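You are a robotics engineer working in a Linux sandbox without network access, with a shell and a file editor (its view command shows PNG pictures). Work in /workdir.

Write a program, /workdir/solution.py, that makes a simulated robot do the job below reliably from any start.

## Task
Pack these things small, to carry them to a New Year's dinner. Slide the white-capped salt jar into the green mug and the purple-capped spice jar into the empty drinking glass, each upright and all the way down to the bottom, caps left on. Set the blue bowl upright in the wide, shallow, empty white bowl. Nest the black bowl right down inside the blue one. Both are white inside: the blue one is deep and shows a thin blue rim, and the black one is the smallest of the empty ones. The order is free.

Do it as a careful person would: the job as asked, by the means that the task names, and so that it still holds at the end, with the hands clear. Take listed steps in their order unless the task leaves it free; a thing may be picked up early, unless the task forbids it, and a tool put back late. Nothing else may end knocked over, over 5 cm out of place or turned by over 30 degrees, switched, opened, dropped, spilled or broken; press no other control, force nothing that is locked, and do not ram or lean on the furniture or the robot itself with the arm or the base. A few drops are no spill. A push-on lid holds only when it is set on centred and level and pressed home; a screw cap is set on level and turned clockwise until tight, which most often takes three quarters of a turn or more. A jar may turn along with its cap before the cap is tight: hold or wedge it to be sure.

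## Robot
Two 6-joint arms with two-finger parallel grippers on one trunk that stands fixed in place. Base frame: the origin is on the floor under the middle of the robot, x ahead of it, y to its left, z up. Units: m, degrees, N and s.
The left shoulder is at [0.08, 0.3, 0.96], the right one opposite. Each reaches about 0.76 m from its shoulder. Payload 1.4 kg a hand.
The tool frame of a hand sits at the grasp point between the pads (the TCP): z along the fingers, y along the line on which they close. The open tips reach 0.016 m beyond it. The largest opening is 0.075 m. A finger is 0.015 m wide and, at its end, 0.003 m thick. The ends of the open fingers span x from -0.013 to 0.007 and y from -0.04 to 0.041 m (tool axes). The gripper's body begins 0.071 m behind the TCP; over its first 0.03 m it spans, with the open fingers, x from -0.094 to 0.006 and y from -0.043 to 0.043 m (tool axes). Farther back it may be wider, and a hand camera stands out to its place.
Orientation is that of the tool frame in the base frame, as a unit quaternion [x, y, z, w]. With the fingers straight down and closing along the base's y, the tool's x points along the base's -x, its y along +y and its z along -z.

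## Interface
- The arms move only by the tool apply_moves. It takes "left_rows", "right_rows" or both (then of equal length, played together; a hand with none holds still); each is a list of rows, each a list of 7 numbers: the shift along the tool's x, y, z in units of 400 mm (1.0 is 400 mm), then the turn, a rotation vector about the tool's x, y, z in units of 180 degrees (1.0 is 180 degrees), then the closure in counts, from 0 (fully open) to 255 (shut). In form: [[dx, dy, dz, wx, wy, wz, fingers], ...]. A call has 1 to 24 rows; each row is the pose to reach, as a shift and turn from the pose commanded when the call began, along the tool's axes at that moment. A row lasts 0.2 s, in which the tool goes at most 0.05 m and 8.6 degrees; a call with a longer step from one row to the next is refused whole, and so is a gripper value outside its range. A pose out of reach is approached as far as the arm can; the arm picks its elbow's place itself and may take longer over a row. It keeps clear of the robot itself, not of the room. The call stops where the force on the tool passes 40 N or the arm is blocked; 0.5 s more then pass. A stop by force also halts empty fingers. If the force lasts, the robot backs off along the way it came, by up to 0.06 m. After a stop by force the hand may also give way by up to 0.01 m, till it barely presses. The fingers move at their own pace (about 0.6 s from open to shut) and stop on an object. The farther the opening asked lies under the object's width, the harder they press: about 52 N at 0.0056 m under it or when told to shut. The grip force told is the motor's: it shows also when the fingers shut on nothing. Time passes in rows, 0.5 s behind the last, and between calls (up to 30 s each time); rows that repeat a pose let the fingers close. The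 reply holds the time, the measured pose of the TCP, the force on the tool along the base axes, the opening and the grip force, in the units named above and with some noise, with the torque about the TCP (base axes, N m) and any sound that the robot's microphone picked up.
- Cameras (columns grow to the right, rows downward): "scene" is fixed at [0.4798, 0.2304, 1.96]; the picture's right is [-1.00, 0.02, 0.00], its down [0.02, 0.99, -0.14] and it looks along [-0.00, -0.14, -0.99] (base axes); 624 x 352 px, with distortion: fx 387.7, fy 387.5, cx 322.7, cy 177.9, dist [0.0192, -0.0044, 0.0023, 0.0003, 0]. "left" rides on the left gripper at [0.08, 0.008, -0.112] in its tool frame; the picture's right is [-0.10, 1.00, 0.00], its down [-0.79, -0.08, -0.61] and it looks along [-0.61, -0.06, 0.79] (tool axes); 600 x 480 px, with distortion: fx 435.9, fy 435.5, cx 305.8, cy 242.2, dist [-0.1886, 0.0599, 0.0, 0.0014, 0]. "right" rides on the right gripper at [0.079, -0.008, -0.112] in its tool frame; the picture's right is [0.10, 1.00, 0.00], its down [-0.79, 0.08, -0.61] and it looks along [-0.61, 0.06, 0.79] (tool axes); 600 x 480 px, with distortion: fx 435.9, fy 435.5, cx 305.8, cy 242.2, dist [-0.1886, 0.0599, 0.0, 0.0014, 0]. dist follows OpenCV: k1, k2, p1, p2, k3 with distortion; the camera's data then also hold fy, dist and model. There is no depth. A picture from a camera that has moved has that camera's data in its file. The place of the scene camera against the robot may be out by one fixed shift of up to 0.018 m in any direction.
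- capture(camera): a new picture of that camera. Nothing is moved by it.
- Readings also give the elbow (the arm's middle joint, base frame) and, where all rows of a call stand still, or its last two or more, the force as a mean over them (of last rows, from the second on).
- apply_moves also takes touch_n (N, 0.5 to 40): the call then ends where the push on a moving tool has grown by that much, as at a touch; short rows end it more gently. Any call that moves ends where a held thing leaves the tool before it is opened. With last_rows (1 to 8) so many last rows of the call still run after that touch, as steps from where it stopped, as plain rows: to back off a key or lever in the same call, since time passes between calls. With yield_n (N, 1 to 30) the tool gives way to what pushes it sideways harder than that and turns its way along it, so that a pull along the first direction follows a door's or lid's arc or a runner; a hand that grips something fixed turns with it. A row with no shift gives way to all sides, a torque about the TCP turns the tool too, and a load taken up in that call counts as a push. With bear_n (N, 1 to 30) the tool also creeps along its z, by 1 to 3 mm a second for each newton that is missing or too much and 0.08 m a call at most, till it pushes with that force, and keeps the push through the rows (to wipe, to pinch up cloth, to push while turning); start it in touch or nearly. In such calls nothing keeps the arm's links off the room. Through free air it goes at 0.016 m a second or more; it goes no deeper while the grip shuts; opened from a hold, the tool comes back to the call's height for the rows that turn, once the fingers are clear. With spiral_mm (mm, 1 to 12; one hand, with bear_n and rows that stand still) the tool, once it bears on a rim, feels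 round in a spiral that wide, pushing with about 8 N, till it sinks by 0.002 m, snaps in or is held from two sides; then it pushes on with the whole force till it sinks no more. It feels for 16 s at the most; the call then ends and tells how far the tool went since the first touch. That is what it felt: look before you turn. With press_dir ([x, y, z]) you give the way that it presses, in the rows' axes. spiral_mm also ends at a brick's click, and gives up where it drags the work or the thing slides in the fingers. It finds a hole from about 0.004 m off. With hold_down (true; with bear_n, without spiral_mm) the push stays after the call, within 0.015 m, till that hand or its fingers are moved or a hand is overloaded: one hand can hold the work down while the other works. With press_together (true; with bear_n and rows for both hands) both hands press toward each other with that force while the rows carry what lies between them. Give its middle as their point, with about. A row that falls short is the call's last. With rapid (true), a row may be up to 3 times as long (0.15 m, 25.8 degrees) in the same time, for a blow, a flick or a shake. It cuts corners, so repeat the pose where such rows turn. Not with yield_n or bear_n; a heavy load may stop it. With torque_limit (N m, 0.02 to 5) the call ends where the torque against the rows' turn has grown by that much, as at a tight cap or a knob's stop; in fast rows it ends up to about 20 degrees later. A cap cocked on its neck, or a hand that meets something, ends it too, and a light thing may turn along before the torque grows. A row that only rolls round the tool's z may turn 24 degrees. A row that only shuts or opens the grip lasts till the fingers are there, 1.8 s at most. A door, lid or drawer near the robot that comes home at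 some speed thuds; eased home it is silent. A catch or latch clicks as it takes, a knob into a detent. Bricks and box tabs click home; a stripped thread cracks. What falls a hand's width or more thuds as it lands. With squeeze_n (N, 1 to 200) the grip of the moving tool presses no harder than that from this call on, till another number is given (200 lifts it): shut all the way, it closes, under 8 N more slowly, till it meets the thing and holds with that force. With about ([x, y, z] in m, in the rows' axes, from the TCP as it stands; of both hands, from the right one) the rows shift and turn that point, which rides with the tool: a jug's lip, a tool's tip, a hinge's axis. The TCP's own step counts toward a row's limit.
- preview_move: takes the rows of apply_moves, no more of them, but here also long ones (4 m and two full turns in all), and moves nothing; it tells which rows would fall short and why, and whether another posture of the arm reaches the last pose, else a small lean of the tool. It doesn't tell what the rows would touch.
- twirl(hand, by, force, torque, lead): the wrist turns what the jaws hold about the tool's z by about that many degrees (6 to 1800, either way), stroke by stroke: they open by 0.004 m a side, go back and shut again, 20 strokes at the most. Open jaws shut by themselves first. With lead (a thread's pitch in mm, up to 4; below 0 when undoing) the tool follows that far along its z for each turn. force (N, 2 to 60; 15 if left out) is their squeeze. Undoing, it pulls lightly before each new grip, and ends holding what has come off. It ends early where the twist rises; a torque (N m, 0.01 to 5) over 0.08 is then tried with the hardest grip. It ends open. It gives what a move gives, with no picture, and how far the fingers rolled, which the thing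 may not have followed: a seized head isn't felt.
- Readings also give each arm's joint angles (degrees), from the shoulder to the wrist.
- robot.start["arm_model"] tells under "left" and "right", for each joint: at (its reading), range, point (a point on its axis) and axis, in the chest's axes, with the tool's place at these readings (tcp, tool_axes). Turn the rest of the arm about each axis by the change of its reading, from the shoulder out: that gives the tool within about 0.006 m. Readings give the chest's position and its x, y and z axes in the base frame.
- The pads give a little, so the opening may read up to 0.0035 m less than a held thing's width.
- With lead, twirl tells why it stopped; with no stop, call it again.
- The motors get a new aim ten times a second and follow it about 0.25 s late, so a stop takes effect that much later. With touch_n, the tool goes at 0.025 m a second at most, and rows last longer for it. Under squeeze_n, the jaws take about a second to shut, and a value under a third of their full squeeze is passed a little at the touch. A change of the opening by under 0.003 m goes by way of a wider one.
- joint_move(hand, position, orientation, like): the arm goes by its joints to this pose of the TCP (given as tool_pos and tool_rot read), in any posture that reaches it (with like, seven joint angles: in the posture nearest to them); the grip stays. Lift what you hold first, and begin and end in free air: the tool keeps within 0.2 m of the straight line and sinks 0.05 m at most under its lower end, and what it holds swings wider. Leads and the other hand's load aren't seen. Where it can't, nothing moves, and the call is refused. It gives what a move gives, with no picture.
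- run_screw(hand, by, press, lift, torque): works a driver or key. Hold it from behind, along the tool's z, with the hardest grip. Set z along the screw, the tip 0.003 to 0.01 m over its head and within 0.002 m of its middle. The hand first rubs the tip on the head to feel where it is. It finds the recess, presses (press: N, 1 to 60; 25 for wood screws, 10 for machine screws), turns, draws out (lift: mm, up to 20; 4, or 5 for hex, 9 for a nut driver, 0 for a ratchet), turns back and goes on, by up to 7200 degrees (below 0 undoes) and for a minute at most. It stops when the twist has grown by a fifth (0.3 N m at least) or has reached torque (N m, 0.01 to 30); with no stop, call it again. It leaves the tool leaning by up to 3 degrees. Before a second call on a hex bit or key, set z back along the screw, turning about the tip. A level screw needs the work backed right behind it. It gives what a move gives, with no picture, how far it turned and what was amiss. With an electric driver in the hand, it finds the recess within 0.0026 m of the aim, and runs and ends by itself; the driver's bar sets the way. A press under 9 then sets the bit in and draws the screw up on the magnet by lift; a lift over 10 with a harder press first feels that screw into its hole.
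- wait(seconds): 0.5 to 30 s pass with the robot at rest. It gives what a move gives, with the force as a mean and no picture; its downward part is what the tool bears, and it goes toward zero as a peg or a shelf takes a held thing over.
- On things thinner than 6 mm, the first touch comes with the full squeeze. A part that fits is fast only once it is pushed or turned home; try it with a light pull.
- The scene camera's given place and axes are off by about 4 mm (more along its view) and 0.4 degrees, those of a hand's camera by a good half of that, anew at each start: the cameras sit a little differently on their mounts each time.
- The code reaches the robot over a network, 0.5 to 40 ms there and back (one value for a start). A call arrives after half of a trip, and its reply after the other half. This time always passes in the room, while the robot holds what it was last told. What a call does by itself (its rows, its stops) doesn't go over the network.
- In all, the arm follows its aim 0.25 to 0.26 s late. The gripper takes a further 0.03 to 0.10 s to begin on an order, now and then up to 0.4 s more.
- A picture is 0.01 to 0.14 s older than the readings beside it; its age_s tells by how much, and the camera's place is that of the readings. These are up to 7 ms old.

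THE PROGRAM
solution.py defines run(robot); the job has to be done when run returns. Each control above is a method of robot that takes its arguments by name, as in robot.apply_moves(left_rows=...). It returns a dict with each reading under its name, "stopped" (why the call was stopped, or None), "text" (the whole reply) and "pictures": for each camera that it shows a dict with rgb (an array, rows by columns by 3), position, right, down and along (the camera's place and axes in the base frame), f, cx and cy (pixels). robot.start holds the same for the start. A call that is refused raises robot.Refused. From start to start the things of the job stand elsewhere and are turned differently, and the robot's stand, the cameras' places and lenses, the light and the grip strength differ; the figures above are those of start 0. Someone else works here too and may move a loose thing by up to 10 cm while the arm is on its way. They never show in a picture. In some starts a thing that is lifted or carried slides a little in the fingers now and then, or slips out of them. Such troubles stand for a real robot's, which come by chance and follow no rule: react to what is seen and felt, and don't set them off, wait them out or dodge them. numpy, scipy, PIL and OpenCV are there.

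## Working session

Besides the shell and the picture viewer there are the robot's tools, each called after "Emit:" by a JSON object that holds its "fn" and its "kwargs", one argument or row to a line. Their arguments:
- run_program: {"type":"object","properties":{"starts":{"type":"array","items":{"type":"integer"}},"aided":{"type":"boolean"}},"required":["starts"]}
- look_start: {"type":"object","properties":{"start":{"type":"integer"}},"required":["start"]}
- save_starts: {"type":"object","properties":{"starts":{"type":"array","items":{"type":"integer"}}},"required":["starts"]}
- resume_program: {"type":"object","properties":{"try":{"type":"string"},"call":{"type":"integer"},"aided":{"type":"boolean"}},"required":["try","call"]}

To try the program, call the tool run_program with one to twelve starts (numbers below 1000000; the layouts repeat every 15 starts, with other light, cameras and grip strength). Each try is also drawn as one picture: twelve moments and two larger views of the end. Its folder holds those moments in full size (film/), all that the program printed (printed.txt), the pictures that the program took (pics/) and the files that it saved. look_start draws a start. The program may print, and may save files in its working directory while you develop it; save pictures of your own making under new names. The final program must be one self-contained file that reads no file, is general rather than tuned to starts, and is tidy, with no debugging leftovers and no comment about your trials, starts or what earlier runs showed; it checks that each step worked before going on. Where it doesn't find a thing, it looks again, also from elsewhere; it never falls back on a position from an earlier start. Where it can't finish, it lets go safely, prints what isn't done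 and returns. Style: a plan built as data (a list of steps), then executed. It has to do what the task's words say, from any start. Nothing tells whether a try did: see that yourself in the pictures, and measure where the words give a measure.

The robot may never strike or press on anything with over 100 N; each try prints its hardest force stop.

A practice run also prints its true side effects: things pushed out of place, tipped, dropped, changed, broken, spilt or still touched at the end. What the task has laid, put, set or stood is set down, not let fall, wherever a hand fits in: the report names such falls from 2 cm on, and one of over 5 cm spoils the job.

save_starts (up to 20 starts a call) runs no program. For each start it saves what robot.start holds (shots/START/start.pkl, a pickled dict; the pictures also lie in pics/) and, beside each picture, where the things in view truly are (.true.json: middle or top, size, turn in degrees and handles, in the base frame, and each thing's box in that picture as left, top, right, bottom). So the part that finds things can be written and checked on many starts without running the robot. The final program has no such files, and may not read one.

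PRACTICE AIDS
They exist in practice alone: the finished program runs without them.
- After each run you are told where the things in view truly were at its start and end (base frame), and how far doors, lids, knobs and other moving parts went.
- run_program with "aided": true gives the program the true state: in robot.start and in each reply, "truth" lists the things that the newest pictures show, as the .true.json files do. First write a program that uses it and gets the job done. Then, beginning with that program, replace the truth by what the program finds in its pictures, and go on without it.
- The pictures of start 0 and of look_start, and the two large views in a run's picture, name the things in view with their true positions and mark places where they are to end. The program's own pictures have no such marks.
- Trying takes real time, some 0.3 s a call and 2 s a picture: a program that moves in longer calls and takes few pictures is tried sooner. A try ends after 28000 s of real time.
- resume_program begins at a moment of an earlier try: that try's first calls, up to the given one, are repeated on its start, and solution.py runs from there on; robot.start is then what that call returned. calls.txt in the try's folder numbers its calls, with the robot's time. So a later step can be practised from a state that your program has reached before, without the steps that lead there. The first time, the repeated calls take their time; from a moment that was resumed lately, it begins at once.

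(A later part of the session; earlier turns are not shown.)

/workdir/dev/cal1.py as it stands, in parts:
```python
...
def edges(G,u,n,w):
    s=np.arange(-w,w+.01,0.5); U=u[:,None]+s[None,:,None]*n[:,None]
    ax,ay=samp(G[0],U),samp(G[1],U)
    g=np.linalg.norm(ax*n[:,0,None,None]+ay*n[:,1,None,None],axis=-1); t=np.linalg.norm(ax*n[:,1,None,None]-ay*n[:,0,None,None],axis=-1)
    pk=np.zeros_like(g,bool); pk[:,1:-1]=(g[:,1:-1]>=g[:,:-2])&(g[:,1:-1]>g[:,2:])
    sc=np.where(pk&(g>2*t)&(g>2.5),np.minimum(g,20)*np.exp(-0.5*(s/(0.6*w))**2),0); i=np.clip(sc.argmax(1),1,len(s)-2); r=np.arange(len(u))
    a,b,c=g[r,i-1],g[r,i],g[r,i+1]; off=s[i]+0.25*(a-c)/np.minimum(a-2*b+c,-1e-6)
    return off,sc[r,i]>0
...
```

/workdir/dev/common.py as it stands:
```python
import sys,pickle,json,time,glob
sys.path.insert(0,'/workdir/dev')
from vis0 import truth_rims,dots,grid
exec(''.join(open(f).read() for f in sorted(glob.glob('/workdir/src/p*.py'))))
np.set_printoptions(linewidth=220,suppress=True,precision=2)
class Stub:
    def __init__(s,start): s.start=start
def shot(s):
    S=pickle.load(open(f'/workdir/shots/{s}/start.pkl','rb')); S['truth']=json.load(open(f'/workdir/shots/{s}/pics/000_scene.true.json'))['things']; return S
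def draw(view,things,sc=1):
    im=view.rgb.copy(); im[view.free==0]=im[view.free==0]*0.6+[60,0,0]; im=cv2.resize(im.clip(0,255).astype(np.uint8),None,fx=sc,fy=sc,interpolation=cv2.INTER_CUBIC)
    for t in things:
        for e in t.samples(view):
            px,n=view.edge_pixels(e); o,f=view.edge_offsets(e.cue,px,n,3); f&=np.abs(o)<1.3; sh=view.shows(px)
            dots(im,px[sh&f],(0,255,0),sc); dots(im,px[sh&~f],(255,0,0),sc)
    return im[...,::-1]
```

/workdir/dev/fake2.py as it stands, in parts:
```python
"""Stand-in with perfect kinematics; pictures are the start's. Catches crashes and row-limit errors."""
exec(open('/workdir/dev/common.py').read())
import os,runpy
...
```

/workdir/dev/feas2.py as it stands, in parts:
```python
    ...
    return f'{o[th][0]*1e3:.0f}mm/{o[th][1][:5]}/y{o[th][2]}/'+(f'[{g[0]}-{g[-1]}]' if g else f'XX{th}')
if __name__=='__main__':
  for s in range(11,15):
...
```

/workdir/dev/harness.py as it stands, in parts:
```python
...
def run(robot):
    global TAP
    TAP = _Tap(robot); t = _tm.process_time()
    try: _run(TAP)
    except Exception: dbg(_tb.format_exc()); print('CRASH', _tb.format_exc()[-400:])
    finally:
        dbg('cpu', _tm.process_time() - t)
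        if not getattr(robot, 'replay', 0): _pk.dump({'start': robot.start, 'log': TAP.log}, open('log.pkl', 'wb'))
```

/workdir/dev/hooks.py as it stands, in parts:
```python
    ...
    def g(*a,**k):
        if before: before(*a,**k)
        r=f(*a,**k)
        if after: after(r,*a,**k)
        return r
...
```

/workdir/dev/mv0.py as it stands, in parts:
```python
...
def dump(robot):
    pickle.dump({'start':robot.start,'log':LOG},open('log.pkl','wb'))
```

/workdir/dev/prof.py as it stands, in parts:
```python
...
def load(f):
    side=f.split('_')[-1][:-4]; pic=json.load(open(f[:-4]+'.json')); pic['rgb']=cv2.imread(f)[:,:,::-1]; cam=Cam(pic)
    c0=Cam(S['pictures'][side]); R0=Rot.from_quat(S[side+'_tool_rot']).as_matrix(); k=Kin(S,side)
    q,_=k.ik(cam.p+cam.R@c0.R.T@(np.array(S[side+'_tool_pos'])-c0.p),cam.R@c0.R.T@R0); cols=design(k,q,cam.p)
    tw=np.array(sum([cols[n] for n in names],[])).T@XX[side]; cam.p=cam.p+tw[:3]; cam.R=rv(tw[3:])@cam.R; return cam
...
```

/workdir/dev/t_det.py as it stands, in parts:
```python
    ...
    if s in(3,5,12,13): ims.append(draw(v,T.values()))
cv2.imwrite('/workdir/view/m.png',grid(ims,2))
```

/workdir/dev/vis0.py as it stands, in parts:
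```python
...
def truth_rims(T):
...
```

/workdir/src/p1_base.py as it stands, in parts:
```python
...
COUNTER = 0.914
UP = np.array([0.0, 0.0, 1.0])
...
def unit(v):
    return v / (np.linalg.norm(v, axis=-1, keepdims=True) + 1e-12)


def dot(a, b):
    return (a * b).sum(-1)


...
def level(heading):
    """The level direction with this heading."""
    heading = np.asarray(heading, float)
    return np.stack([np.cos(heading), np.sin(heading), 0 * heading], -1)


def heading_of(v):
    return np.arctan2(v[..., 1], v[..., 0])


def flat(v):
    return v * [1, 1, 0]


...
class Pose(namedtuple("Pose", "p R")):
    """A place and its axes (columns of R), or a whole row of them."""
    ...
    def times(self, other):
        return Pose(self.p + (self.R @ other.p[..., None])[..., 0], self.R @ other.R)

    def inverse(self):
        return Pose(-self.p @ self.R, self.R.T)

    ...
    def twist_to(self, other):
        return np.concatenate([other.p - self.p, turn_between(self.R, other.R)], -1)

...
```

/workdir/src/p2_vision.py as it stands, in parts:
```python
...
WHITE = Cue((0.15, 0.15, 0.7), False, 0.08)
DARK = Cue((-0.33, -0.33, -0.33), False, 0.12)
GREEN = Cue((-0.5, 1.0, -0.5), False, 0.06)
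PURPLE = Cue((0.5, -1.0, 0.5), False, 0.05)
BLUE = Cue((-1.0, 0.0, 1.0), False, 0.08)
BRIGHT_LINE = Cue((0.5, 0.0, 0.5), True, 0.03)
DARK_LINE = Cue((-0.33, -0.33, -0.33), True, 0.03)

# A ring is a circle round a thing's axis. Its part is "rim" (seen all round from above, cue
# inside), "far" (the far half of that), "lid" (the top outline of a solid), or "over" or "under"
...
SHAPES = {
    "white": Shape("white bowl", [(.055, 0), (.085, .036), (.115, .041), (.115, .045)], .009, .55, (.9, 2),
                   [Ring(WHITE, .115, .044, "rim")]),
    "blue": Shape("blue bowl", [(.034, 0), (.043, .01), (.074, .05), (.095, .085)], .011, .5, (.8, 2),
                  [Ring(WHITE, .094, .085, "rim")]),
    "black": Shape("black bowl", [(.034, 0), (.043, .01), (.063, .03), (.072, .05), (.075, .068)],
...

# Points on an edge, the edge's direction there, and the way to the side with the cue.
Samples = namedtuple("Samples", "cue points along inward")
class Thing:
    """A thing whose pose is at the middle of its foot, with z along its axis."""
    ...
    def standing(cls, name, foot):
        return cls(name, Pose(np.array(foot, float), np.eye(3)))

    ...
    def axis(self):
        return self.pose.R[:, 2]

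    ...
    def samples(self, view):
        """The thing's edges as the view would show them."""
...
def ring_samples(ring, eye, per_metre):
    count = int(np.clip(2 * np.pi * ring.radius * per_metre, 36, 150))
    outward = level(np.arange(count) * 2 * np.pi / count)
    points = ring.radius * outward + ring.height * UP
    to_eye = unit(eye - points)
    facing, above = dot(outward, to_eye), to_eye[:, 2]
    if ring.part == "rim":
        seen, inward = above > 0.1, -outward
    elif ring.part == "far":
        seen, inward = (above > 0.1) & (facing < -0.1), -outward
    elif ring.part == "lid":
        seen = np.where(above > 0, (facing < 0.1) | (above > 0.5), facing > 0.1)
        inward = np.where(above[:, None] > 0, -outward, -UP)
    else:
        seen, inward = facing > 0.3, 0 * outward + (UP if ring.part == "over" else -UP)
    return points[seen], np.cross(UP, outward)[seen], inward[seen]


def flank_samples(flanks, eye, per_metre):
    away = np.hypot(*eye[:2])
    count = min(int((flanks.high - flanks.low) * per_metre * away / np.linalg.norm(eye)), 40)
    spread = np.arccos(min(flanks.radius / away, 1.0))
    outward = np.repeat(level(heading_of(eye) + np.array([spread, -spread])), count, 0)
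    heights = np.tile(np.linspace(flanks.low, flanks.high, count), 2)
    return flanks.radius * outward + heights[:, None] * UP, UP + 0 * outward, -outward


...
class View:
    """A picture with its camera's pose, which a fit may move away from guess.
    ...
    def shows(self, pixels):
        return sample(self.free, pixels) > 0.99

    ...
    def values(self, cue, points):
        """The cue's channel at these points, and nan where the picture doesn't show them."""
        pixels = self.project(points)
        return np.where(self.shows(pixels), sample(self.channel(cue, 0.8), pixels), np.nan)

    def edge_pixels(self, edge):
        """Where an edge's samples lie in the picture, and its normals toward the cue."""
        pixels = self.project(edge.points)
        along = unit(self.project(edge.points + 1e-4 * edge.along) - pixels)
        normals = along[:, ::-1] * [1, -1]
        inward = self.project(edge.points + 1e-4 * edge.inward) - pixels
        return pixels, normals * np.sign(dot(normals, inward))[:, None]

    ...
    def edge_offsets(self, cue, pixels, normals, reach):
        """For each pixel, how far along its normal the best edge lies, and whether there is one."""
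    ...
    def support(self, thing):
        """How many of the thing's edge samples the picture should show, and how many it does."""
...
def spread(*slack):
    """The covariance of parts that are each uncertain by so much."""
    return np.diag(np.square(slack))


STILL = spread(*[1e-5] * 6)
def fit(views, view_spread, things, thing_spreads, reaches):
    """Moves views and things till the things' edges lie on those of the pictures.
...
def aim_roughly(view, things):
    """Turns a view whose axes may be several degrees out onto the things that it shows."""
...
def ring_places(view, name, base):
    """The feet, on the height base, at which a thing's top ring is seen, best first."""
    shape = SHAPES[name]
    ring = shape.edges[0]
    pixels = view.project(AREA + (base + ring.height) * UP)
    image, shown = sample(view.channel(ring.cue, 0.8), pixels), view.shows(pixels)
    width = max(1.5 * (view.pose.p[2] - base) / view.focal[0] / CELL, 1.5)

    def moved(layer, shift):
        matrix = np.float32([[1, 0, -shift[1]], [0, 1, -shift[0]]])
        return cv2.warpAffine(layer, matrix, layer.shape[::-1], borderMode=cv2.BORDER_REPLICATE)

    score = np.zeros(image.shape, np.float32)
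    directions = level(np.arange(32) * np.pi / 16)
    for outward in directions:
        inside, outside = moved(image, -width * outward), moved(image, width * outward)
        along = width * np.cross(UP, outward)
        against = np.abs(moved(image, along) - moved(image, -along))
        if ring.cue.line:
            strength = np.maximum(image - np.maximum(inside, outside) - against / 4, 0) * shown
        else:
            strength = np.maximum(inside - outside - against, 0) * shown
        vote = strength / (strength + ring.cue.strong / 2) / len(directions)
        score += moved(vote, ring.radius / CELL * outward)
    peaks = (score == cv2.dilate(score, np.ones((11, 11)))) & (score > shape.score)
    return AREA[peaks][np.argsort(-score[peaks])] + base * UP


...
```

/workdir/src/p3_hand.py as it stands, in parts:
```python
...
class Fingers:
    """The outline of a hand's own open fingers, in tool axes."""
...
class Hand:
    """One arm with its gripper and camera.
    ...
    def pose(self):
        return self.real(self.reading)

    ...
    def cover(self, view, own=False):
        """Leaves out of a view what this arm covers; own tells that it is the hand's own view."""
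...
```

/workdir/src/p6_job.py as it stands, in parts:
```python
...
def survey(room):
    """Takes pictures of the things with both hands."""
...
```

Emit:
{"fn": "run_program", "kwargs": {
  "starts": [0,5,8,14,3,7],
  "aided": true
}}

```text
start 0: the program ran to its end; ended at 73 s after 46 calls; force stops 0; side effects: none; picture: runs/006_start0/film.png
truly, at the start (base frame, m): coarse salt jar middle [0.665, -0.14, 0.954], turned -90.0 degrees; mug middle [0.7, 0.095, 0.961], turned -161.0 degrees; garlic powder jar middle [0.665, 0.231, 0.957], turned -162.0 degrees; tumbler middle [0.645, 0.337, 0.96], turned -78.0 degrees; noodle bowl middle [0.505, -0.168, 0.956], turned -72.0 degrees; pasta bowl middle [0.489, 0.086, 0.936], turned -180.0 degrees; cereal bowl middle [0.487, 0.357, 0.948], turned -95.0 degrees; top drawer middle [0.628, -0.199, 0.784], slid to 0.0 (shut 0.0, open 0.475); garlic powder cap middle [0.665, 0.231, 0.995], turned -162.0 degrees; pan cupboard door middle [0.429, 0.291, 0.513], turned to 0.0 degrees (shut 0.0, open 108.0); coarse salt cap middle [0.665, -0.14, 0.989], turned -90.0 degrees; second drawer middle [0.628, -0.199, 0.639], slid to 0.0 (shut 0.0, open 0.475); black pepper jar middle [0.725, -0.215, 0.957], turned -70.0 degrees; rear left burner knob middle [0.719, -0.443, 0.925], turned to 0.0 degrees (shut 0.0, open 150.0); black pepper cap middle [0.725, -0.215, 0.995], turned -70.0 degrees
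truly, at the end (base frame, m): coarse salt jar middle [0.665, -0.14, 0.954], turned -90.0 degrees; mug middle [0.7, 0.095, 0.961], turned -161.0 degrees; garlic powder jar middle [0.665, 0.231, 0.957], turned -162.0 degrees; tumbler middle [0.645, 0.337, 0.96], turned -78.0 degrees; noodle bowl middle [0.505, -0.168, 0.956], turned -72.0 degrees; pasta bowl middle [0.489, 0.086, 0.936], turned -180.0 degrees; cereal bowl middle [0.487, 0.357, 0.948], turned -95.0 degrees; teaspoon middle [0.545, -0.591, 0.921], turned -90.0 degrees
truly, parts that move: top drawer slides from 0 (shut) to 475 (open) mm: 0 at the start, 0 to 0 on the way, 0 at the end; pan cupboard door turns from 0 (shut) to 108 (open) degrees: 0 at the start, 0 to 0 on the way, 0 at the end; second drawer slides from 0 (shut) to 475 (open) mm: 0 at the start, 0 to 0 on the way, 0 at the end; rear left burner knob turns from 0 (shut) to 150 (open) degrees: 0 at the start, 0 to 0 on the way, 0 at the end; oven mode dial turns from 0 (shut) to 270 (open) degrees: 0 at the start, 0 to 0 on the way, 0 at the end; pepper mill crank turns from 0 (shut) to 360 (open) degrees: 0 at the start, 0 to 0 on the way, 0 at the end

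start 5: the program ran to its end; ended at 72 s after 46 calls; force stops 0; side effects: none; picture: runs/006_start5/film.png
truly, at the start (base frame, m): coarse salt jar middle [0.665, -0.09, 0.954], turned -90.0 degrees; mug middle [0.745, 0.132, 0.961], turned 98.0 degrees; garlic powder jar middle [0.706, 0.238, 0.957], turned -74.0 degrees; tumbler middle [0.643, 0.428, 0.96], turned 0.0 degrees; noodle bowl middle [0.496, -0.132, 0.956], turned 122.0 degrees; pasta bowl middle [0.53, 0.16, 0.936], turned -90.0 degrees; cereal bowl middle [0.493, 0.378, 0.948], turned -6.0 degrees; teaspoon middle [0.545, -0.541, 0.921], turned -90.0 degrees; top drawer middle [0.628, -0.149, 0.784], slid to 0.0 (shut 0.0, open 0.475); pan cupboard door middle [0.429, 0.341, 0.513], turned to 0.0 degrees (shut 0.0, open 108.0); garlic powder cap middle [0.706, 0.238, 0.995], turned -74.0 degrees; rear left burner knob middle [0.719, -0.393, 0.925], turned to 0.0 degrees (shut 0.0, open 150.0); rice glass middle [0.54, -0.65, 0.96], turned -90.0 degrees; coarse salt cap middle [0.665, -0.09, 0.989], turned -90.0 degrees; second drawer middle [0.628, -0.149, 0.639], slid to 0.0 (shut 0.0, open 0.475); black pepper jar middle [0.725, -0.165, 0.957], turned -70.0 degrees
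truly, at the end (base frame, m): coarse salt jar middle [0.665, -0.09, 0.954], turned -90.0 degrees; mug middle [0.745, 0.132, 0.961], turned 98.0 degrees; garlic powder jar middle [0.706, 0.238, 0.957], turned -74.0 degrees; tumbler middle [0.643, 0.428, 0.96], turned 0.0 degrees; noodle bowl middle [0.536, -0.097, 0.956], turned 122.0 degrees; pasta bowl middle [0.53, 0.16, 0.936], turned -90.0 degrees; cereal bowl middle [0.493, 0.378, 0.948], turned -6.0 degrees; oven mode dial middle [0.367, -0.53, 0.812], turned to 0.0 degrees (shut 0.0, open 270.0); teaspoon middle [0.545, -0.541, 0.921], turned -90.0 degrees; rice glass middle [0.54, -0.65, 0.96], turned -90.0 degrees
truly, parts that move: top drawer slides from 0 (shut) to 475 (open) mm: 0 at the start, 0 to 0 on the way, 0 at the end; pan cupboard door turns from 0 (shut) to 108 (open) degrees: 0 at the start, 0 to 0 on the way, 0 at the end; rear left burner knob turns from 0 (shut) to 150 (open) degrees: 0 at the start, 0 to 0 on the way, 0 at the end; second drawer slides from 0 (shut) to 475 (open) mm: 0 at the start, 0 to 0 on the way, 0 at the end; oven mode dial turns from 0 (shut) to 270 (open) degrees: 0 at the start, 0 to 0 on the way, 0 at the end; pepper mill crank turns from 0 (shut) to 360 (open) degrees: 0 at the start, 0 to 0 on the way, 0 at the end

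start 8: the program ran to its end; ended at 71 s after 46 calls; force stops 0; side effects: none; picture: runs/006_start8/film.png
truly, at the start (base frame, m): coarse salt jar middle [0.665, -0.19, 0.954], turned -90.0 degrees; mug middle [0.747, 0.005, 0.961], turned -85.0 degrees; garlic powder jar middle [0.694, 0.152, 0.957], turned 136.0 degrees; tumbler middle [0.653, 0.353, 0.96], turned -9.0 degrees; noodle bowl middle [0.472, -0.196, 0.956], turned -2.0 degrees; pasta bowl middle [0.519, 0.042, 0.936], turned 93.0 degrees; cereal bowl middle [0.496, 0.359, 0.948], turned 96.0 degrees; top drawer middle [0.628, -0.249, 0.784], slid to 0.0 (shut 0.0, open 0.475); oven mode dial middle [0.367, -0.63, 0.812], turned to 0.0 degrees (shut 0.0, open 270.0); coarse salt cap middle [0.665, -0.19, 0.989], turned -90.0 degrees; pan cupboard door middle [0.429, 0.241, 0.513], turned to 0.0 degrees (shut 0.0, open 108.0); second drawer middle [0.628, -0.249, 0.639], slid to 0.0 (shut 0.0, open 0.475); black pepper jar middle [0.725, -0.265, 0.957], turned -70.0 degrees; garlic powder cap middle [0.694, 0.152, 0.995], turned 136.0 degrees; black pepper cap middle [0.725, -0.265, 0.995], turned -70.0 degrees; teaspoon middle [0.545, -0.641, 0.921], turned -90.0 degrees
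truly, at the end (base frame, m): coarse salt jar middle [0.665, -0.19, 0.954], turned -90.0 degrees; mug middle [0.747, 0.005, 0.961], turned -85.0 degrees; garlic powder jar middle [0.694, 0.152, 0.957], turned 136.0 degrees; tumbler middle [0.653, 0.353, 0.96], turned -9.0 degrees; noodle bowl middle [0.472, -0.196, 0.956], turned -2.0 degrees; pasta bowl middle [0.519, 0.042, 0.936], turned 93.0 degrees; cereal bowl middle [0.496, 0.359, 0.948], turned 96.0 degrees; oven mode dial middle [0.367, -0.63, 0.812], turned to 0.0 degrees (shut 0.0, open 270.0)
truly, parts that move: top drawer slides from 0 (shut) to 475 (open) mm: 0 at the start, 0 to 0 on the way, 0 at the end; oven mode dial turns from 0 (shut) to 270 (open) degrees: 0 at the start, 0 to 0 on the way, 0 at the end; pan cupboard door turns from 0 (shut) to 108 (open) degrees: 0 at the start, 0 to 0 on the way, 0 at the end; second drawer slides from 0 (shut) to 475 (open) mm: 0 at the start, 0 to 0 on the way, 0 at the end; pepper mill crank turns from 0 (shut) to 360 (open) degrees: 0 at the start, 0 to 0 on the way, 0 at the end; rear left burner knob turns from 0 (shut) to 150 (open) degrees: 0 at the start, 0 to 0 on the way, 0 at the end

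start 14: the program ran to its end; ended at 74 s after 46 calls; force stops 0; side effects: none; picture: runs/006_start14/film.png
truly, at the start (base frame, m): coarse salt jar middle [0.715, -0.24, 0.954], turned -90.0 degrees; mug middle [0.779, -0.088, 0.961], turned 159.0 degrees; garlic powder jar middle [0.758, 0.042, 0.957], turned 146.0 degrees; tumbler middle [0.685, 0.19, 0.96], turned -153.0 degrees; noodle bowl middle [0.541, -0.241, 0.956], turned 76.0 degrees; pasta bowl middle [0.58, 0.01, 0.936], turned -90.0 degrees; cereal bowl middle [0.536, 0.362, 0.948], turned -73.0 degrees; top drawer middle [0.678, -0.299, 0.784], slid to 0.0 (shut 0.0, open 0.475); pan cupboard door middle [0.479, 0.191, 0.513], turned to 0.0 degrees (shut 0.0, open 108.0); coarse salt cap middle [0.715, -0.24, 0.989], turned -90.0 degrees; second drawer middle [0.678, -0.299, 0.639], slid to 0.0 (shut 0.0, open 0.475)
truly, at the end (base frame, m): coarse salt jar middle [0.715, -0.24, 0.954], turned -90.0 degrees; mug middle [0.779, -0.088, 0.961], turned 159.0 degrees; garlic powder jar middle [0.758, 0.042, 0.957], turned 146.0 degrees; tumbler middle [0.685, 0.19, 0.96], turned -153.0 degrees; noodle bowl middle [0.541, -0.241, 0.956], turned 76.0 degrees; pasta bowl middle [0.58, 0.01, 0.936], turned -90.0 degrees; cereal bowl middle [0.536, 0.362, 0.948], turned -73.0 degrees
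truly, parts that move: top drawer slides from 0 (shut) to 475 (open) mm: 0 at the start, 0 to 0 on the way, 0 at the end; pan cupboard door turns from 0 (shut) to 108 (open) degrees: 0 at the start, 0 to 0 on the way, 0 at the end; second drawer slides from 0 (shut) to 475 (open) mm: 0 at the start, 0 to 0 on the way, 0 at the end; pepper mill crank turns from 0 (shut) to 360 (open) degrees: 0 at the start, 0 to 0 on the way, 0 at the end; rear left burner knob turns from 0 (shut) to 150 (open) degrees: 0 at the start, 0 to 0 on the way, 0 at the end

start 3: the program ran to its end; ended at 72 s after 46 calls; force stops 0; side effects: none; picture: runs/006_start3/film.png
truly, at the start (base frame, m): coarse salt jar middle [0.665, -0.19, 0.954], turned -90.0 degrees; mug middle [0.73, -0.005, 0.961], turned -76.0 degrees; garlic powder jar middle [0.679, 0.193, 0.957], turned -59.0 degrees; tumbler middle [0.641, 0.331, 0.96], turned -35.0 degrees; noodle bowl middle [0.473, -0.288, 0.956], turned 177.0 degrees; pasta bowl middle [0.506, 0.062, 0.936], turned 99.0 degrees; cereal bowl middle [0.493, 0.305, 0.948], turned -178.0 degrees; top drawer middle [0.628, -0.249, 0.784], slid to 0.0 (shut 0.0, open 0.475); pan cupboard door middle [0.429, 0.241, 0.513], turned to 0.0 degrees (shut 0.0, open 108.0); garlic powder cap middle [0.679, 0.193, 0.995], turned -59.0 degrees; coarse salt cap middle [0.665, -0.19, 0.989], turned -90.0 degrees; second drawer middle [0.628, -0.249, 0.639], slid to 0.0 (shut 0.0, open 0.475); rear left burner knob middle [0.719, -0.493, 0.925], turned to 0.0 degrees (shut 0.0, open 150.0)
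truly, at the end (base frame, m): coarse salt jar middle [0.665, -0.19, 0.954], turned -90.0 degrees; mug middle [0.73, -0.005, 0.961], turned -76.0 degrees; garlic powder jar middle [0.679, 0.193, 0.957], turned -59.0 degrees; tumbler middle [0.641, 0.331, 0.96], turned -35.0 degrees; noodle bowl middle [0.473, -0.288, 0.956], turned 177.0 degrees; pasta bowl middle [0.506, 0.062, 0.936], turned 99.0 degrees; cereal bowl middle [0.493, 0.305, 0.948], turned -178.0 degrees; teaspoon middle [0.545, -0.641, 0.921], turned -90.0 degrees
truly, parts that move: top drawer slides from 0 (shut) to 475 (open) mm: 0 at the start, 0 to 0 on the way, 0 at the end; pan cupboard door turns from 0 (shut) to 108 (open) degrees: 0 at the start, 0 to 0 on the way, 0 at the end; second drawer slides from 0 (shut) to 475 (open) mm: 0 at the start, 0 to 0 on the way, 0 at the end; rear left burner knob turns from 0 (shut) to 150 (open) degrees: 0 at the start, 0 to 0 on the way, 0 at the end; oven mode dial turns from 0 (shut) to 270 (open) degrees: 0 at the start, 0 to 0 on the way, 0 at the end; pepper mill crank turns from 0 (shut) to 360 (open) degrees: 0 at the start, 0 to 0 on the way, 0 at the end

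start 7: the program ran to its end; ended at 70 s after 46 calls; force stops 0; side effects: none; picture: runs/006_start7/film.png
truly, at the start (base frame, m): coarse salt jar middle [0.615, -0.09, 0.954], turned -90.0 degrees; mug middle [0.687, 0.036, 0.961], turned 136.0 degrees; garlic powder jar middle [0.657, 0.209, 0.957], turned -126.0 degrees; tumbler middle [0.6, 0.41, 0.96], turned -90.0 degrees; noodle bowl middle [0.458, -0.129, 0.956], turned -173.0 degrees; pasta bowl middle [0.48, 0.16, 0.936], turned -90.0 degrees; cereal bowl middle [0.45, 0.464, 0.948], turned 175.0 degrees; oven mode dial middle [0.317, -0.53, 0.812], turned to 0.0 degrees (shut 0.0, open 270.0); top drawer middle [0.578, -0.149, 0.784], slid to 0.0 (shut 0.0, open 0.475); pan cupboard door middle [0.379, 0.341, 0.513], turned to 0.0 degrees (shut 0.0, open 108.0); garlic powder cap middle [0.657, 0.209, 0.995], turned -126.0 degrees; second drawer middle [0.578, -0.149, 0.639], slid to 0.0 (shut 0.0, open 0.475); black pepper jar middle [0.675, -0.165, 0.957], turned -70.0 degrees; coarse salt cap middle [0.615, -0.09, 0.989], turned -90.0 degrees; black pepper cap middle [0.675, -0.165, 0.995], turned -70.0 degrees
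truly, at the end (base frame, m): coarse salt jar middle [0.615, -0.09, 0.954], turned -90.0 degrees; mug middle [0.687, 0.036, 0.961], turned 136.0 degrees; garlic powder jar middle [0.657, 0.209, 0.957], turned -126.0 degrees; tumbler middle [0.6, 0.41, 0.96], turned -90.0 degrees; noodle bowl middle [0.458, -0.129, 0.956], turned -173.0 degrees; pasta bowl middle [0.48, 0.16, 0.936], turned -90.0 degrees; cereal bowl middle [0.45, 0.464, 0.948], turned 175.0 degrees; oven mode dial middle [0.317, -0.53, 0.812], turned to 0.0 degrees (shut 0.0, open 270.0); teaspoon middle [0.495, -0.541, 0.921], turned -90.0 degrees; rice glass middle [0.49, -0.65, 0.96], turned -90.0 degrees
truly, parts that move: oven mode dial turns from 0 (shut) to 270 (open) degrees: 0 at the start, 0 to 0 on the way, 0 at the end; top drawer slides from 0 (shut) to 475 (open) mm: 0 at the start, 0 to 0 on the way, 0 at the end; pan cupboard door turns from 0 (shut) to 108 (open) degrees: 0 at the start, 0 to 0 on the way, 0 at the end; second drawer slides from 0 (shut) to 475 (open) mm: 0 at the start, 0 to 0 on the way, 0 at the end; rear left burner knob turns from 0 (shut) to 150 (open) degrees: 0 at the start, 0 to 0 on the way, 0 at the end; pepper mill crank turns from 0 (shut) to 360 (open) degrees: 0 at the start, 0 to 0 on the way, 0 at the end; front left burner knob turns from 0 (shut) to 150 (open) degrees: 0 at the start, 0 to 0 on the way, 0 at the end
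```

```bash
cd /workdir
for s in 0 5 8 14 3 7; do echo == $s; grep -E "^calib|^left|^right|^cpu" runs/006_start$s/debug.txt | cut -c1-210; done; grep -E "^  [lrs] " runs/006_start5/debug.txt | cut -c1-150
python3 - <<'E'
import pickle
L=pickle.load(open('/workdir/runs/006_start5/log.pkl','rb'))['log']; last=None
for i,(n,kw,d) in enumerate(L,1):
    for t in d.get('truth') or []:
        if t['name']=='noodle bowl' and t['centre']!=last: print(i,n,t['centre'],d.get('right_tool_pos'),d.get('right_contact_force')); last=t['centre']
E
```

```text
== 0
calibrated white[ 1.9 -2.2  1.2] blue[ 2.4 -2.7  0.3] black[ 2.  -1.7 -0. ] mug[ 4.6 -1.8  0.9]tilt0.7/0 glass[ 1.9 -1.3  0.5] salt[ 3.3 -3.  -0.6] spice[ 4.8  0.1 -0.9]
left joints [ 0.36 -0.04  1.75  1.03  0.07 -1.43] base [ 7.56 -1.75  5.39] tip [ 0.31 -1.   -2.77] [ 0.22 -0.9  -0.01] mount [  76.49    7.93 -110.37]
right joints [ 0.45  1.16 -1.02  0.5  -2.06 -1.46] base [-2.3  -1.24 -0.7 ] tip [-0.67  1.63 -3.92] [-0.18 -0.8  -0.04] mount [  77.9    -7.86 -107.54]
cpu 13.661432645000001
== 5
calibrated white[ 2.5 -3.1  1.3] blue[-38.9 -38.9   0.7] black[ 2.9 -2.5 -0.2] mug[ 4.1 -3.3  1.5]tilt0.8/0 glass[ 4.2 -2.9 -0.2] salt[ 2.5 -5.3 -0.5] spice[ 5.7 -2.8 -0.8]
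left joints [-0.42  0.1   0.67  1.39  0.5  -0.81] base [7.96 0.44 0.89] tip [ 0.09 -0.08 -2.53] [ 0.07 -0.74 -0.01] mount [  77.46    7.94 -109.39]
right joints [-0.43  0.65  0.58  3.13 -0.74 -2.75] base [8.02 1.83 1.88] tip [-0.67  0.66 -3.32] [-0.18 -0.88 -0.04] mount [  76.08   -7.43 -110.07]
cpu 13.724244833
== 8
calibrated white[-0.1  0.4  1.6] blue[ 0.8 -0.7  0.7] black[-0.5  0.4  0.2] mug[2.8 2.  1.3]tilt0.6/0 glass[ 2.2  2.4 -0.6] salt[ 2.8 -0.8 -0.4] spice[ 2.1  2.5 -1.3]
left joints [-0.24 -0.11  1.22 -0.78  1.2  -4.03] base [-2.72  0.33  1.88] tip [-0.25 -0.05 -5.74] [-0.   -0.86 -0.05] mount [  77.95    6.53 -106.22]
right joints [ 0.14  1.15 -1.31 -0.08 -1.16  0.88] base [-9.33 -0.7   2.45] tip [-0.2   0.71 -3.6 ] [-0.08 -0.86  0.  ] mount [  77.1    -7.53 -110.31]
cpu 10.862689719
== 14
calibrated white[5.4 5.7 1.4] blue[6.5 4.7 0.8] black[ 3.5  8.7 -0. ] mug[8.7 6.3 1.2]tilt0.8/0 glass[ 6.6  9.2 -1. ] salt[ 7.4  4.8 -0.1] spice[ 8.   7.8 -0.6]
left joints [ 0.09  0.44  0.59 -0.88  0.81  0.29] base [-0.84  5.48  5.83] tip [ 0.79 -0.06 -3.42] [ 0.21 -0.77  0.  ] mount [  78.71    7.15 -110.62]
right joints [-0.47  0.95 -0.8   0.17  1.53  1.19] base [0.63 2.51 2.99] tip [-0.34  0.48 -3.24] [-0.4  -0.92  0.01] mount [  77.97   -4.15 -110.16]
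cpu 13.670118057
== 3
calibrated white[4.2 4.1 1.2] blue[5.  2.7 0.4] black[3. 4. 0.] mug[7.7 4.3 0.8]tilt0.7/0 glass[ 4.5  4.7 -0.6] salt[ 5.7  3.5 -0.4] spice[4.9 4.6 0.3]
left joints [0.12 0.34 0.36 0.29 0.96 1.9 ] base [4.47 0.8  0.01] tip [-0.27 -0.25 -4.92] [ 0.08 -0.73  0.03] mount [  76.2     9.36 -107.79]
right joints [-0.43  1.16 -0.58  0.39  0.43  2.76] base [0.46 1.34 1.45] tip [-0.1   1.07 -4.95] [-0.19 -0.97  0.03] mount [  76.68   -7.93 -106.13]
cpu 13.149470854999999
== 7
calibrated white[-3.2 -0.5  1. ] blue[-3.3 -1.8  0.8] black[-4.3  0.6 -0.2] mug[-0.8 -1.3  1.4]tilt0.7/0 glass[-5.   0.4 -0.4] salt[-2.3 -2.2 -0.2] spice[-0.9  1.1 -0.6]
left joints [-0.5  -0.12  1.47  1.64  1.69  0.69] base [ 5.29 -1.48  2.88] tip [ 0.85 -0.34 -1.88] [ 0.11 -0.8   0.01] mount [  77.17    7.57 -105.45]
right joints [-0.62  0.48  0.02  2.87  1.32  0.22] base [ 3.64 -2.18  0.45] tip [ 0.07  0.37 -3.41] [-0.17 -0.96 -0.  ] mount [  76.84   -7.45 -107.77]
cpu 11.010887256
  s [-0.  0. -0.] [-0. -0. -0.] whi111/111 blu5/89 bla51/71 mug31/68 gla26/37 sal40/44 spi31/38 pep5/36
  l [ 0.1  -0.08  0.19] [-0.29 -0.12  0.11] whi68/68 bla112/123 mug114/210 gla98/103 spi18/36
  l [0.49 0.64 0.16] [-0.1  -0.    0.08] whi72/95 blu33/33 mug98/161
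  l [-0.34 -1.46  0.07] [ 0.1   0.09 -0.21] whi18/19 mug189/346 gla24/48 spi125/127
  l [-0.03 -0.28 -0.03] [0.12 0.02 0.01] whi3/21 mug176/333 sal69/91 spi93/105 pep2/22
  l [-0.43  0.89 -0.38] [0.1  0.   0.04] whi59/85 bla47/47 mug145/264 gla34/39 spi32/32
  l [ 0.21  0.26 -0.04] [ 0.16 -0.09  0.05] whi118/118 blu65/67 bla36/36 mug107/213 sal37/40 spi35/36
  r [-0.34 -0.33  1.22] [ 0.27 -0.31 -0.28] whi61/61 blu123/131 mug68/103 gla7/25 sal45/55 pep0/6
  r [ 0.61  0.13 -0.08] [-0.07  0.01  0.03] whi79/94 bla53/67 gla55/79 spi22/40
  r [ 0.4   1.81 -0.33] [ 0.21 -0.11  0.16] whi23/23 blu1/66 mug120/235 sal62/76 pep2/20
  r [-1.28 -0.4   1.75] [-0.15 -0.02  0.14] whi47/67 bla20/41 mug142/318 gla16/69 sal50/54 spi54/87
  r [ 0.   -0.36 -1.11] [-0.22  0.15  0.03] whi87/92 blu0/6 mug81/119 sal0/9 spi88/89
  r [ 0.66 -0.81 -1.51] [-0.27  0.05 -0.01] whi144/146 bla83/83 mug137/210 gla1/55 spi75/83Traceback (most recent call last):
  File "<stdin>", line 2, in <module>
FileNotFoundError: [Errno 2] No such file or directory: '/workdir/runs/006_start5/log.pkl'
```

```bash
cd /workdir && sed -i "s/if not getattr(robot, 'replay', 0):/if type(robot).__name__ not in ('Fake', 'Replay'):/" dev/harness.py && ls runs/006_start5/pics | tr '\n' ' ' && cat > dev/t_edge.py <<'E'
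exec(open('/workdir/dev/common.py').read())
from PIL import Image
import os
def pic(f):
    d=json.load(open(f[:-4]+'.json')); d=dict(d); d['rgb']=np.array(Image.open(f).convert('RGB')); return d
def true_things(S):
    T={}
    for k,(c,r) in truth_rims(S['truth']).items(): T[k]=Thing.standing(k,[c[0],c[1],COUNTER])
    m=[t for t in S['truth'] if t['name']=='mug'][0]; T['mug'].pose=Pose(np.r_[m['centre'][:2],COUNTER]-MUGOFF*level(np.radians(m['yaw'])),np.eye(3))
    return T
MUGOFF=0.0185
def load_views(s,run='006'):
    S=shot(s); T=true_things(S); H={a:Hand(Stub(S),a) for a in('left','right')}; out=[]
    if s==5: del T['blue']
    cache=f'/workdir/runs/{run}_start{s}/poses.pkl'; P=pickle.load(open(cache,'rb')) if os.path.exists(cache) else {}
    for f in sorted(glob.glob(f'/workdir/runs/{run}_start{s}/pics/0*.png'))[3:]:
        cam=f[:-4].split('_')[-1]; v=View(pic(f)); v.solids=[t for k,t in T.items() if k!='glass']; v.cam=cam
        if cam!='scene': h=H[cam]; h.reading=v.pose.times(h.mount.inverse()); h.cover(v,True); v.mount=h.mount
        th=list(T.values())
        if f in P: v.pose=Pose(*P[f])
        else: aim_roughly(v,th); fit([v],spread(.015,.015,.015,.06,.06,.06),th,[STILL]*len(th),(12,8,6,4))
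        fit([v],spread(.015,.015,.015,.06,.06,.06),th,[STILL]*len(th),(4,3,2)); P[f]=tuple(v.pose); out.append((v,T))
    pickle.dump(P,open(cache,'wb')); return out
if __name__=='__main__':
    V=sum([load_views(s) for s in(0,3,5,7,8,14)],[])
    for s in range(20):
        S=shot(s); T=true_things(S); v=View(S['pictures']['scene']); v.cam='scene'; v.solids=[t for k,t in T.items() if k!='glass']
        for a in('left','right'): Hand(Stub(S),a).cover(v)
        th=list(T.values()); fit([v],spread(.015,.015,.015,.01,.01,.01),th,[STILL]*len(th),(10,6,4,3,2)); V.append((v,T))
    acc={}
    for v,T in V:
        for k,t in T.items():
            for j,e in enumerate(t.samples(v)):
                px,n=v.edge_pixels(e); R=3 if v.cam=='scene' else 5; o,f=v.edge_offsets(e.cue,px,n,R); sh=v.shows(px)
                d=np.linalg.norm(e.points-v.pose.p,axis=1); mm=o*d/v.focal[0]*1e3
                out=unit(flat(e.points-t.foot)); fac=dot(out,unit(flat(v.pose.p-e.points)))
                acc.setdefault((k,j,v.cam=='scene'),[]).append(np.c_[mm,f,fac,o][sh])
    for (k,j,sc),a in sorted(acc.items(),key=lambda x:(x[0][2],x[0][0],x[0][1])):
        a=np.vstack(a); e=SHAPES[k].edges[j]; o=''
        for lo,hi in((-1.1,-.5),(-.5,.5),(.5,1.1)):
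            b=a[(a[:,2]>lo)&(a[:,2]<=hi)]; g=b[b[:,1]>0]
            o+=f' | n{len(b):5d} f{len(g)/len(b):.2f} {np.median(g[:,0]):+.1f}±{1.48*np.median(np.abs(g[:,0]-np.median(g[:,0]))):.1f}' if len(g)>15 else ' |'+' '*22
        print('S' if sc else 'H',f'{k:6s}',j,f"{getattr(e,'part','flank'):6s}",o)
E
python3 dev/t_edge.py
```

```text
000_left.json 000_left.png 000_right.json 000_right.png 000_scene.json 000_scene.png 009_scene.json 009_scene.png 012_left.json 012_left.png 016_left.json 016_left.png 020_left.json 020_left.png 023_left.json 023_left.png 027_left.json 027_left.png 031_left.json 031_left.png 036_right.json 036_right.png 040_right.json 040_right.png 044_right.json 044_right.png 047_right.json 047_right.png 051_right.json 051_right.png 055_right.json 055_right.png 057_scene.json 057_scene.png H black  0 rim     | n  751 f0.86 -0.1±0.3 | n  868 f0.94 -0.0±0.2 | n  417 f0.98 -0.4±0.5
H blue   0 rim     | n  827 f0.80 -0.0±0.4 | n  516 f0.96 +0.0±0.3 | n  362 f1.00 -0.3±0.4
H glass  0 rim     | n  978 f0.70 +0.0±0.6 | n 1022 f0.82 +0.1±0.8 | n  930 f0.83 +0.4±1.0
H mug    0 rim     | n 1541 f1.00 +1.7±1.0 | n 1516 f0.59 +0.9±1.4 | n 1473 f0.06 -1.0±1.4
H mug    1 far     | n 1601 f0.99 +0.1±0.5 | n  642 f0.88 -0.0±0.6 |                      
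H mug    2 under   |                       | n  309 f1.00 -1.2±1.1 | n 1580 f1.00 -0.8±0.9
H mug    3 flank   |                       | n 3014 f0.90 +1.1±1.6 |                      
H mug    4 over    |                       | n  254 f0.99 +1.3±1.5 | n 1295 f0.99 +0.4±0.7
H salt   0 lid     | n  740 f1.00 +0.1±0.3 | n  414 f0.94 +0.3±0.5 |                      
H salt   1 flank   |                       | n  245 f0.85 +0.1±0.9 |                      
H salt   2 flank   |                       | n  324 f0.43 +1.8±2.5 |                      
H salt   3 flank   |                       | n   50 f0.52 +0.7±1.5 |                      
H salt   4 over    |                       | n   78 f0.44 +0.0±0.5 | n  432 f0.81 -0.1±0.4
H spice  0 lid     | n  799 f0.93 +1.2±1.0 | n  479 f0.82 +1.1±1.0 |                      
H spice  1 flank   |                       | n  393 f0.94 +0.1±0.8 |                      
H spice  2 over    |                       | n  144 f0.60 -0.3±0.5 | n  700 f0.95 +0.0±0.4
H spice  3 flank   |                       | n  747 f0.72 +0.0±0.9 |                      
H spice  4 over    |                       | n  119 f0.58 +0.4±0.7 | n  727 f0.59 +0.2±0.7
H white  0 rim     | n 2978 f0.97 -0.0±0.3 | n 1502 f0.93 +0.0±0.2 | n  540 f0.97 -0.0±0.2
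S black  0 rim     | n  797 f0.73 -0.4±0.8 | n  617 f0.72 +0.0±0.5 | n  468 f0.94 +0.2±0.7
S blue   0 rim     | n 1314 f0.95 -0.0±0.6 | n  645 f0.78 +0.1±0.7 | n  401 f0.94 +1.0±0.9
S glass  0 rim     | n  457 f0.86 +0.2±0.8 | n  400 f0.75 +0.6±1.0 | n  344 f0.83 +1.5±1.8
S mug    0 rim     | n  429 f0.71 +3.2±1.6 | n  389 f0.39 +4.2±1.5 | n  358 f0.72 -1.0±0.9
S mug    1 far     | n  440 f0.71 -0.6±0.7 | n   86 f0.55 -0.2±0.9 |                      
S mug    2 under   |                       |                       | n  103 f1.00 -2.8±0.4
S mug    3 flank   |                       | n  182 f0.77 -1.1±3.9 |                      
S mug    4 over    |                       |                       | n   58 f0.76 +3.2±0.4
S salt   0 lid     | n  412 f1.00 +0.1±0.3 | n  384 f1.00 +0.0±0.5 | n  356 f0.96 -1.7±2.2
S salt   1 flank   |                       |                       |                      
S salt   2 flank   |                       | n   22 f0.82 +3.9±2.9 |                      
S salt   3 flank   |                       |                       |                      
S salt   4 over    |                       |                       | n   99 f0.97 -2.5±1.4
S spice  0 lid     | n  407 f0.97 +0.8±0.5 | n  384 f1.00 +0.5±0.9 | n  361 f0.96 -1.7±1.8
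S spice  1 flank   |                       |                       |                      
S spice  2 over    |                       |                       | n   99 f1.00 +5.3±2.7
S spice  3 flank   |                       | n   36 f0.72 -0.3±1.0 |                      
S spice  4 over    |                       |                       | n   90 f0.77 +2.6±0.6
S white  0 rim     | n 1815 f0.99 -0.0±0.5 | n  967 f0.99 +0.2±0.6 | n  427 f1.00 +0.7±0.5
```

```bash
cd /workdir && python3 - <<'E'
s=open('src/p2_vision.py').read()
a=s.index('# A ring is a circle'); b=s.index('# Points on an edge')
s=s[:a]+'''# A ring is a circle round a thing's axis. Its part is "rim" (all round, seen from above, with the
# cue inside), "far" (where it is the outline, likewise), "lip" (the near half, with the cue outside)
# or "band" (on the near wall, with the cue above).
Ring = namedtuple("Ring", "cue radius height part")
# Flanks are the two side outlines of a cylinder.
Flanks = namedtuple("Flanks", "cue radius low high")
# The outline is a list of (radius, height). Floor is the height at which a thing rests inside, or
# None for a closed one. It is searched for by its mark, which has to reach score, and the brightness
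# inside the mark, against that around it, has to lie in the range shade. Its edges serve for fits.
Shape = namedtuple("Shape", "label outline floor mark score shade edges")

WHITE_RIM = Ring(WHITE, .115, .044, "rim")
BLUE_RIM = Ring(WHITE, .094, .085, "rim")
BLACK_RIM = Ring(WHITE, .073, .068, "rim")
GLASS_RIM = Ring(DARK_LINE, .0388, .091, "rim")
SALT_CAP = Ring(WHITE, .0264, .083, "far")
SPICE_CAP = Ring(PURPLE, .0188, .0885, "far")
PEPPER_CAP = Ring(DARK, .0188, .0885, "far")

SHAPES = {
    "white": Shape("white bowl", [(.055, 0), (.085, .036), (.115, .041), (.115, .045)], .009,
                   WHITE_RIM, .55, (.9, 2), [WHITE_RIM]),
    "blue": Shape("blue bowl", [(.034, 0), (.043, .01), (.074, .05), (.095, .085)], .011,
                  BLUE_RIM, .5, (.8, 2), [BLUE_RIM]),
    "black": Shape("black bowl", [(.034, 0), (.043, .01), (.063, .03), (.072, .05), (.075, .068)], .01,
                   BLACK_RIM, .5, (.92, 2), [BLACK_RIM]),
    "mug": Shape("green mug", [(.0395, 0), (.0395, .095)], .007,
                 Ring(BRIGHT_LINE, .0375, .095, "rim"), .28, (.2, 1.5),
                 [Ring(WHITE, .0392, .095, "far"), Ring(GREEN, .0375, .0945, "lip"),
                  Flanks(GREEN, .039, .012, .09), Ring(GREEN, .038, .002, "band")]),
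    "glass": Shape("drinking glass", [(.036, 0), (.04, .092)], .012, GLASS_RIM, .38, (.5, 1.1), [GLASS_RIM]),
    "salt": Shape("salt jar", [(.027, 0), (.027, .083)], None, SALT_CAP, .65, (1.0, 3),
                  [SALT_CAP, Flanks(WHITE, .0264, .068, .081), Ring(BLUE, .027, .0235, "band")]),
    "spice": Shape("spice jar", [(.02, 0), (.02, .089)], None, SPICE_CAP, .55, (.3, 1.0),
                   [SPICE_CAP, Flanks(PURPLE, .0194, .074, .087), Ring(PURPLE, .0195, .073, "band"),
                    Flanks(PURPLE, .02, .026, .052), Ring(PURPLE, .02, .024, "band")]),
    "pepper": Shape("pepper jar", [(.02, 0), (.02, .089)], None, PEPPER_CAP, .6, (0, .45), [PEPPER_CAP]),
    "handle": Shape("mug handle", [(.016, .02), (.016, .086)], None, None, None, None, []),
}

'''+s[b:]
a=s.index('    facing, above = dot(outward, to_eye)'); b=s.index('def flank_samples')
s=s[:a]+'''    facing, above = dot(outward, to_eye), to_eye[:, 2]
    seen, inward = {
        "rim": (above > 0.1, -outward),
        "far": ((facing < 0.05) & (above > 0.05), -outward),
        "lip": ((facing >= 0.05) & (above > 0.05), outward - UP),
        "band": (facing > 0.55, 0 * outward + UP),
    }[ring.part]
    return points[seen], np.cross(UP, outward)[seen], inward[seen]


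'''+s[b:]
s=s.replace('''    count = min(int((flanks.high - flanks.low) * per_metre * away / np.linalg.norm(eye)), 40)
''','''    sideways = away / np.linalg.norm(eye - flanks.high * UP)
    count = min(int((flanks.high - flanks.low) * per_metre * sideways), 40) if sideways > 0.55 else 0
''')
s=s.replace("    spread = np.arccos(min(flanks.radius / away, 1.0))\n    outward = np.repeat(level(heading_of(eye) + np.array([spread, -spread])), count, 0)","    aside = np.arccos(min(flanks.radius / away, 1.0))\n    outward = np.repeat(level(heading_of(eye) + np.array([aside, -aside])), count, 0)")
s=s.replace("    ring = shape.edges[0]\n","    ring = shape.mark\n")
s=s.replace("per_metre, 36, 150))","per_metre, 48, 150))")
open('src/p2_vision.py','w').write(s)
E
python3 dev/t_edge.py | grep -E "mug|salt|spice"
cat > dev/t_fing.py <<'E'
exec(open('/workdir/dev/common.py').read())
VV=[]
for s in range(20):
    S=shot(s)
    for a in('left','right'):
        h=Hand(Stub(S),a); v=View(S['pictures'][a]); v.pose=v.guess=h.mount; v.a=a; VV.append(v)
for it in range(1):
    acc={}; tw=[]
    for v in VV:
        v.pose=v.guess; fit([v],spread(.002,.002,.002,.003,.003,.003),[Fingers()],[STILL],(14,8,4,3)); tw.append(v.guess.twist_to(v.pose)); sp=v.support(Fingers())
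        v.fitted=v.pose; v.pose=v.guess
        for j,e in enumerate(Fingers().samples(v)):
            px,n=v.edge_pixels(e); o,f=v.edge_offsets(e.cue,px,n,14); mm=o*np.linalg.norm(e.points-v.pose.p,axis=1)/v.focal[0]*1e3; mm[~f]=np.nan
            acc.setdefault(j,[]).append(mm)
    for j,a in acc.items(): print(j,np.nanmedian(np.array(a),0)[::3].round(1),np.isfinite(a).mean().round(2))
    tw=np.array(tw); print('mean',tw.mean(0)*1e3,'std',tw.std(0)*1e3)
ims=[]
for v in VV[:2]: v.pose=v.fitted; ims.append(draw(v,[Fingers()],2)[300:860])
cv2.imwrite('/workdir/view/m.png',np.vstack(ims[:1]))
E
python3 dev/t_fing.py
```

```text
H mug    0 far     | n 1672 f0.97 +0.0±0.3 | n  915 f0.85 +0.5±0.5 |                      
H mug    1 lip     |                       | n  702 f0.96 +0.1±0.3 | n 1512 f1.00 -0.0±0.2
H mug    2 flank   |                       | n 3278 f0.92 +0.6±1.0 |                      
H mug    3 band    |                       |                       | n 1040 f1.00 +0.4±0.5
H salt   0 far     | n  732 f1.00 +0.1±0.2 | n  383 f0.97 +0.4±0.5 |                      
H salt   1 flank   |                       | n  263 f0.82 +0.1±0.6 |                      
H salt   2 band    |                       |                       | n  380 f0.84 -0.0±0.4
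H spice  0 far     | n  794 f1.00 +0.4±0.5 | n  429 f0.93 +0.2±0.5 |                      
H spice  1 flank   |                       | n  417 f0.94 +0.1±0.5 |                      
H spice  2 band    |                       |                       | n  643 f0.96 +0.1±0.4
H spice  3 flank   |                       | n  791 f0.73 +0.0±0.7 |                      
H spice  4 band    |                       |                       | n  635 f0.58 +0.4±0.6
S mug    0 far     | n  558 f0.70 -0.0±0.6 | n  344 f0.60 -0.1±0.7 |                      
S mug    1 lip     |                       | n  170 f0.99 -2.3±1.3 | n  468 f1.00 -0.6±0.8
S mug    2 flank   |                       |                       |                      
S mug    3 band    |                       |                       |                      
S salt   0 far     | n  544 f1.00 +0.2±0.3 | n  344 f1.00 +0.1±0.3 |                      
S salt   1 flank   |                       |                       |                      
S salt   2 band    |                       |                       |                      
S spice  0 far     | n  545 f0.97 +0.2±0.5 | n  351 f1.00 +0.1±0.8 |                      
S spice  1 flank   |                       |                       |                      
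S spice  2 band    |                       |                       |                      
S spice  3 flank   |                       |                       |                      
S spice  4 band    |                       |                       |                      
0 [0.4 0.3 0.3 0.3 0.4 0.5 0.5] 0.99
1 [0.7 0.6 0.6 0.4 0.6 0.3 0.3] 1.0
2 [0.7 0.8 1.1 1.4 1.8 2.1 2.6] 0.99
3 [ 0.4  0.3  0.3  0.4  0.1 -0.  -0.2] 1.0
4 [0.2 0.3 0.2 0.3 0.2 0.1 0.1] 0.98
5 [0.5 0.6 1.  1.4 1.8 2.1 2.5] 0.99
mean [-0.18 -0.03  1.35 -0.57  4.4   0.32] std [1.56 1.18 1.95 1.81 1.42 1.02]
```

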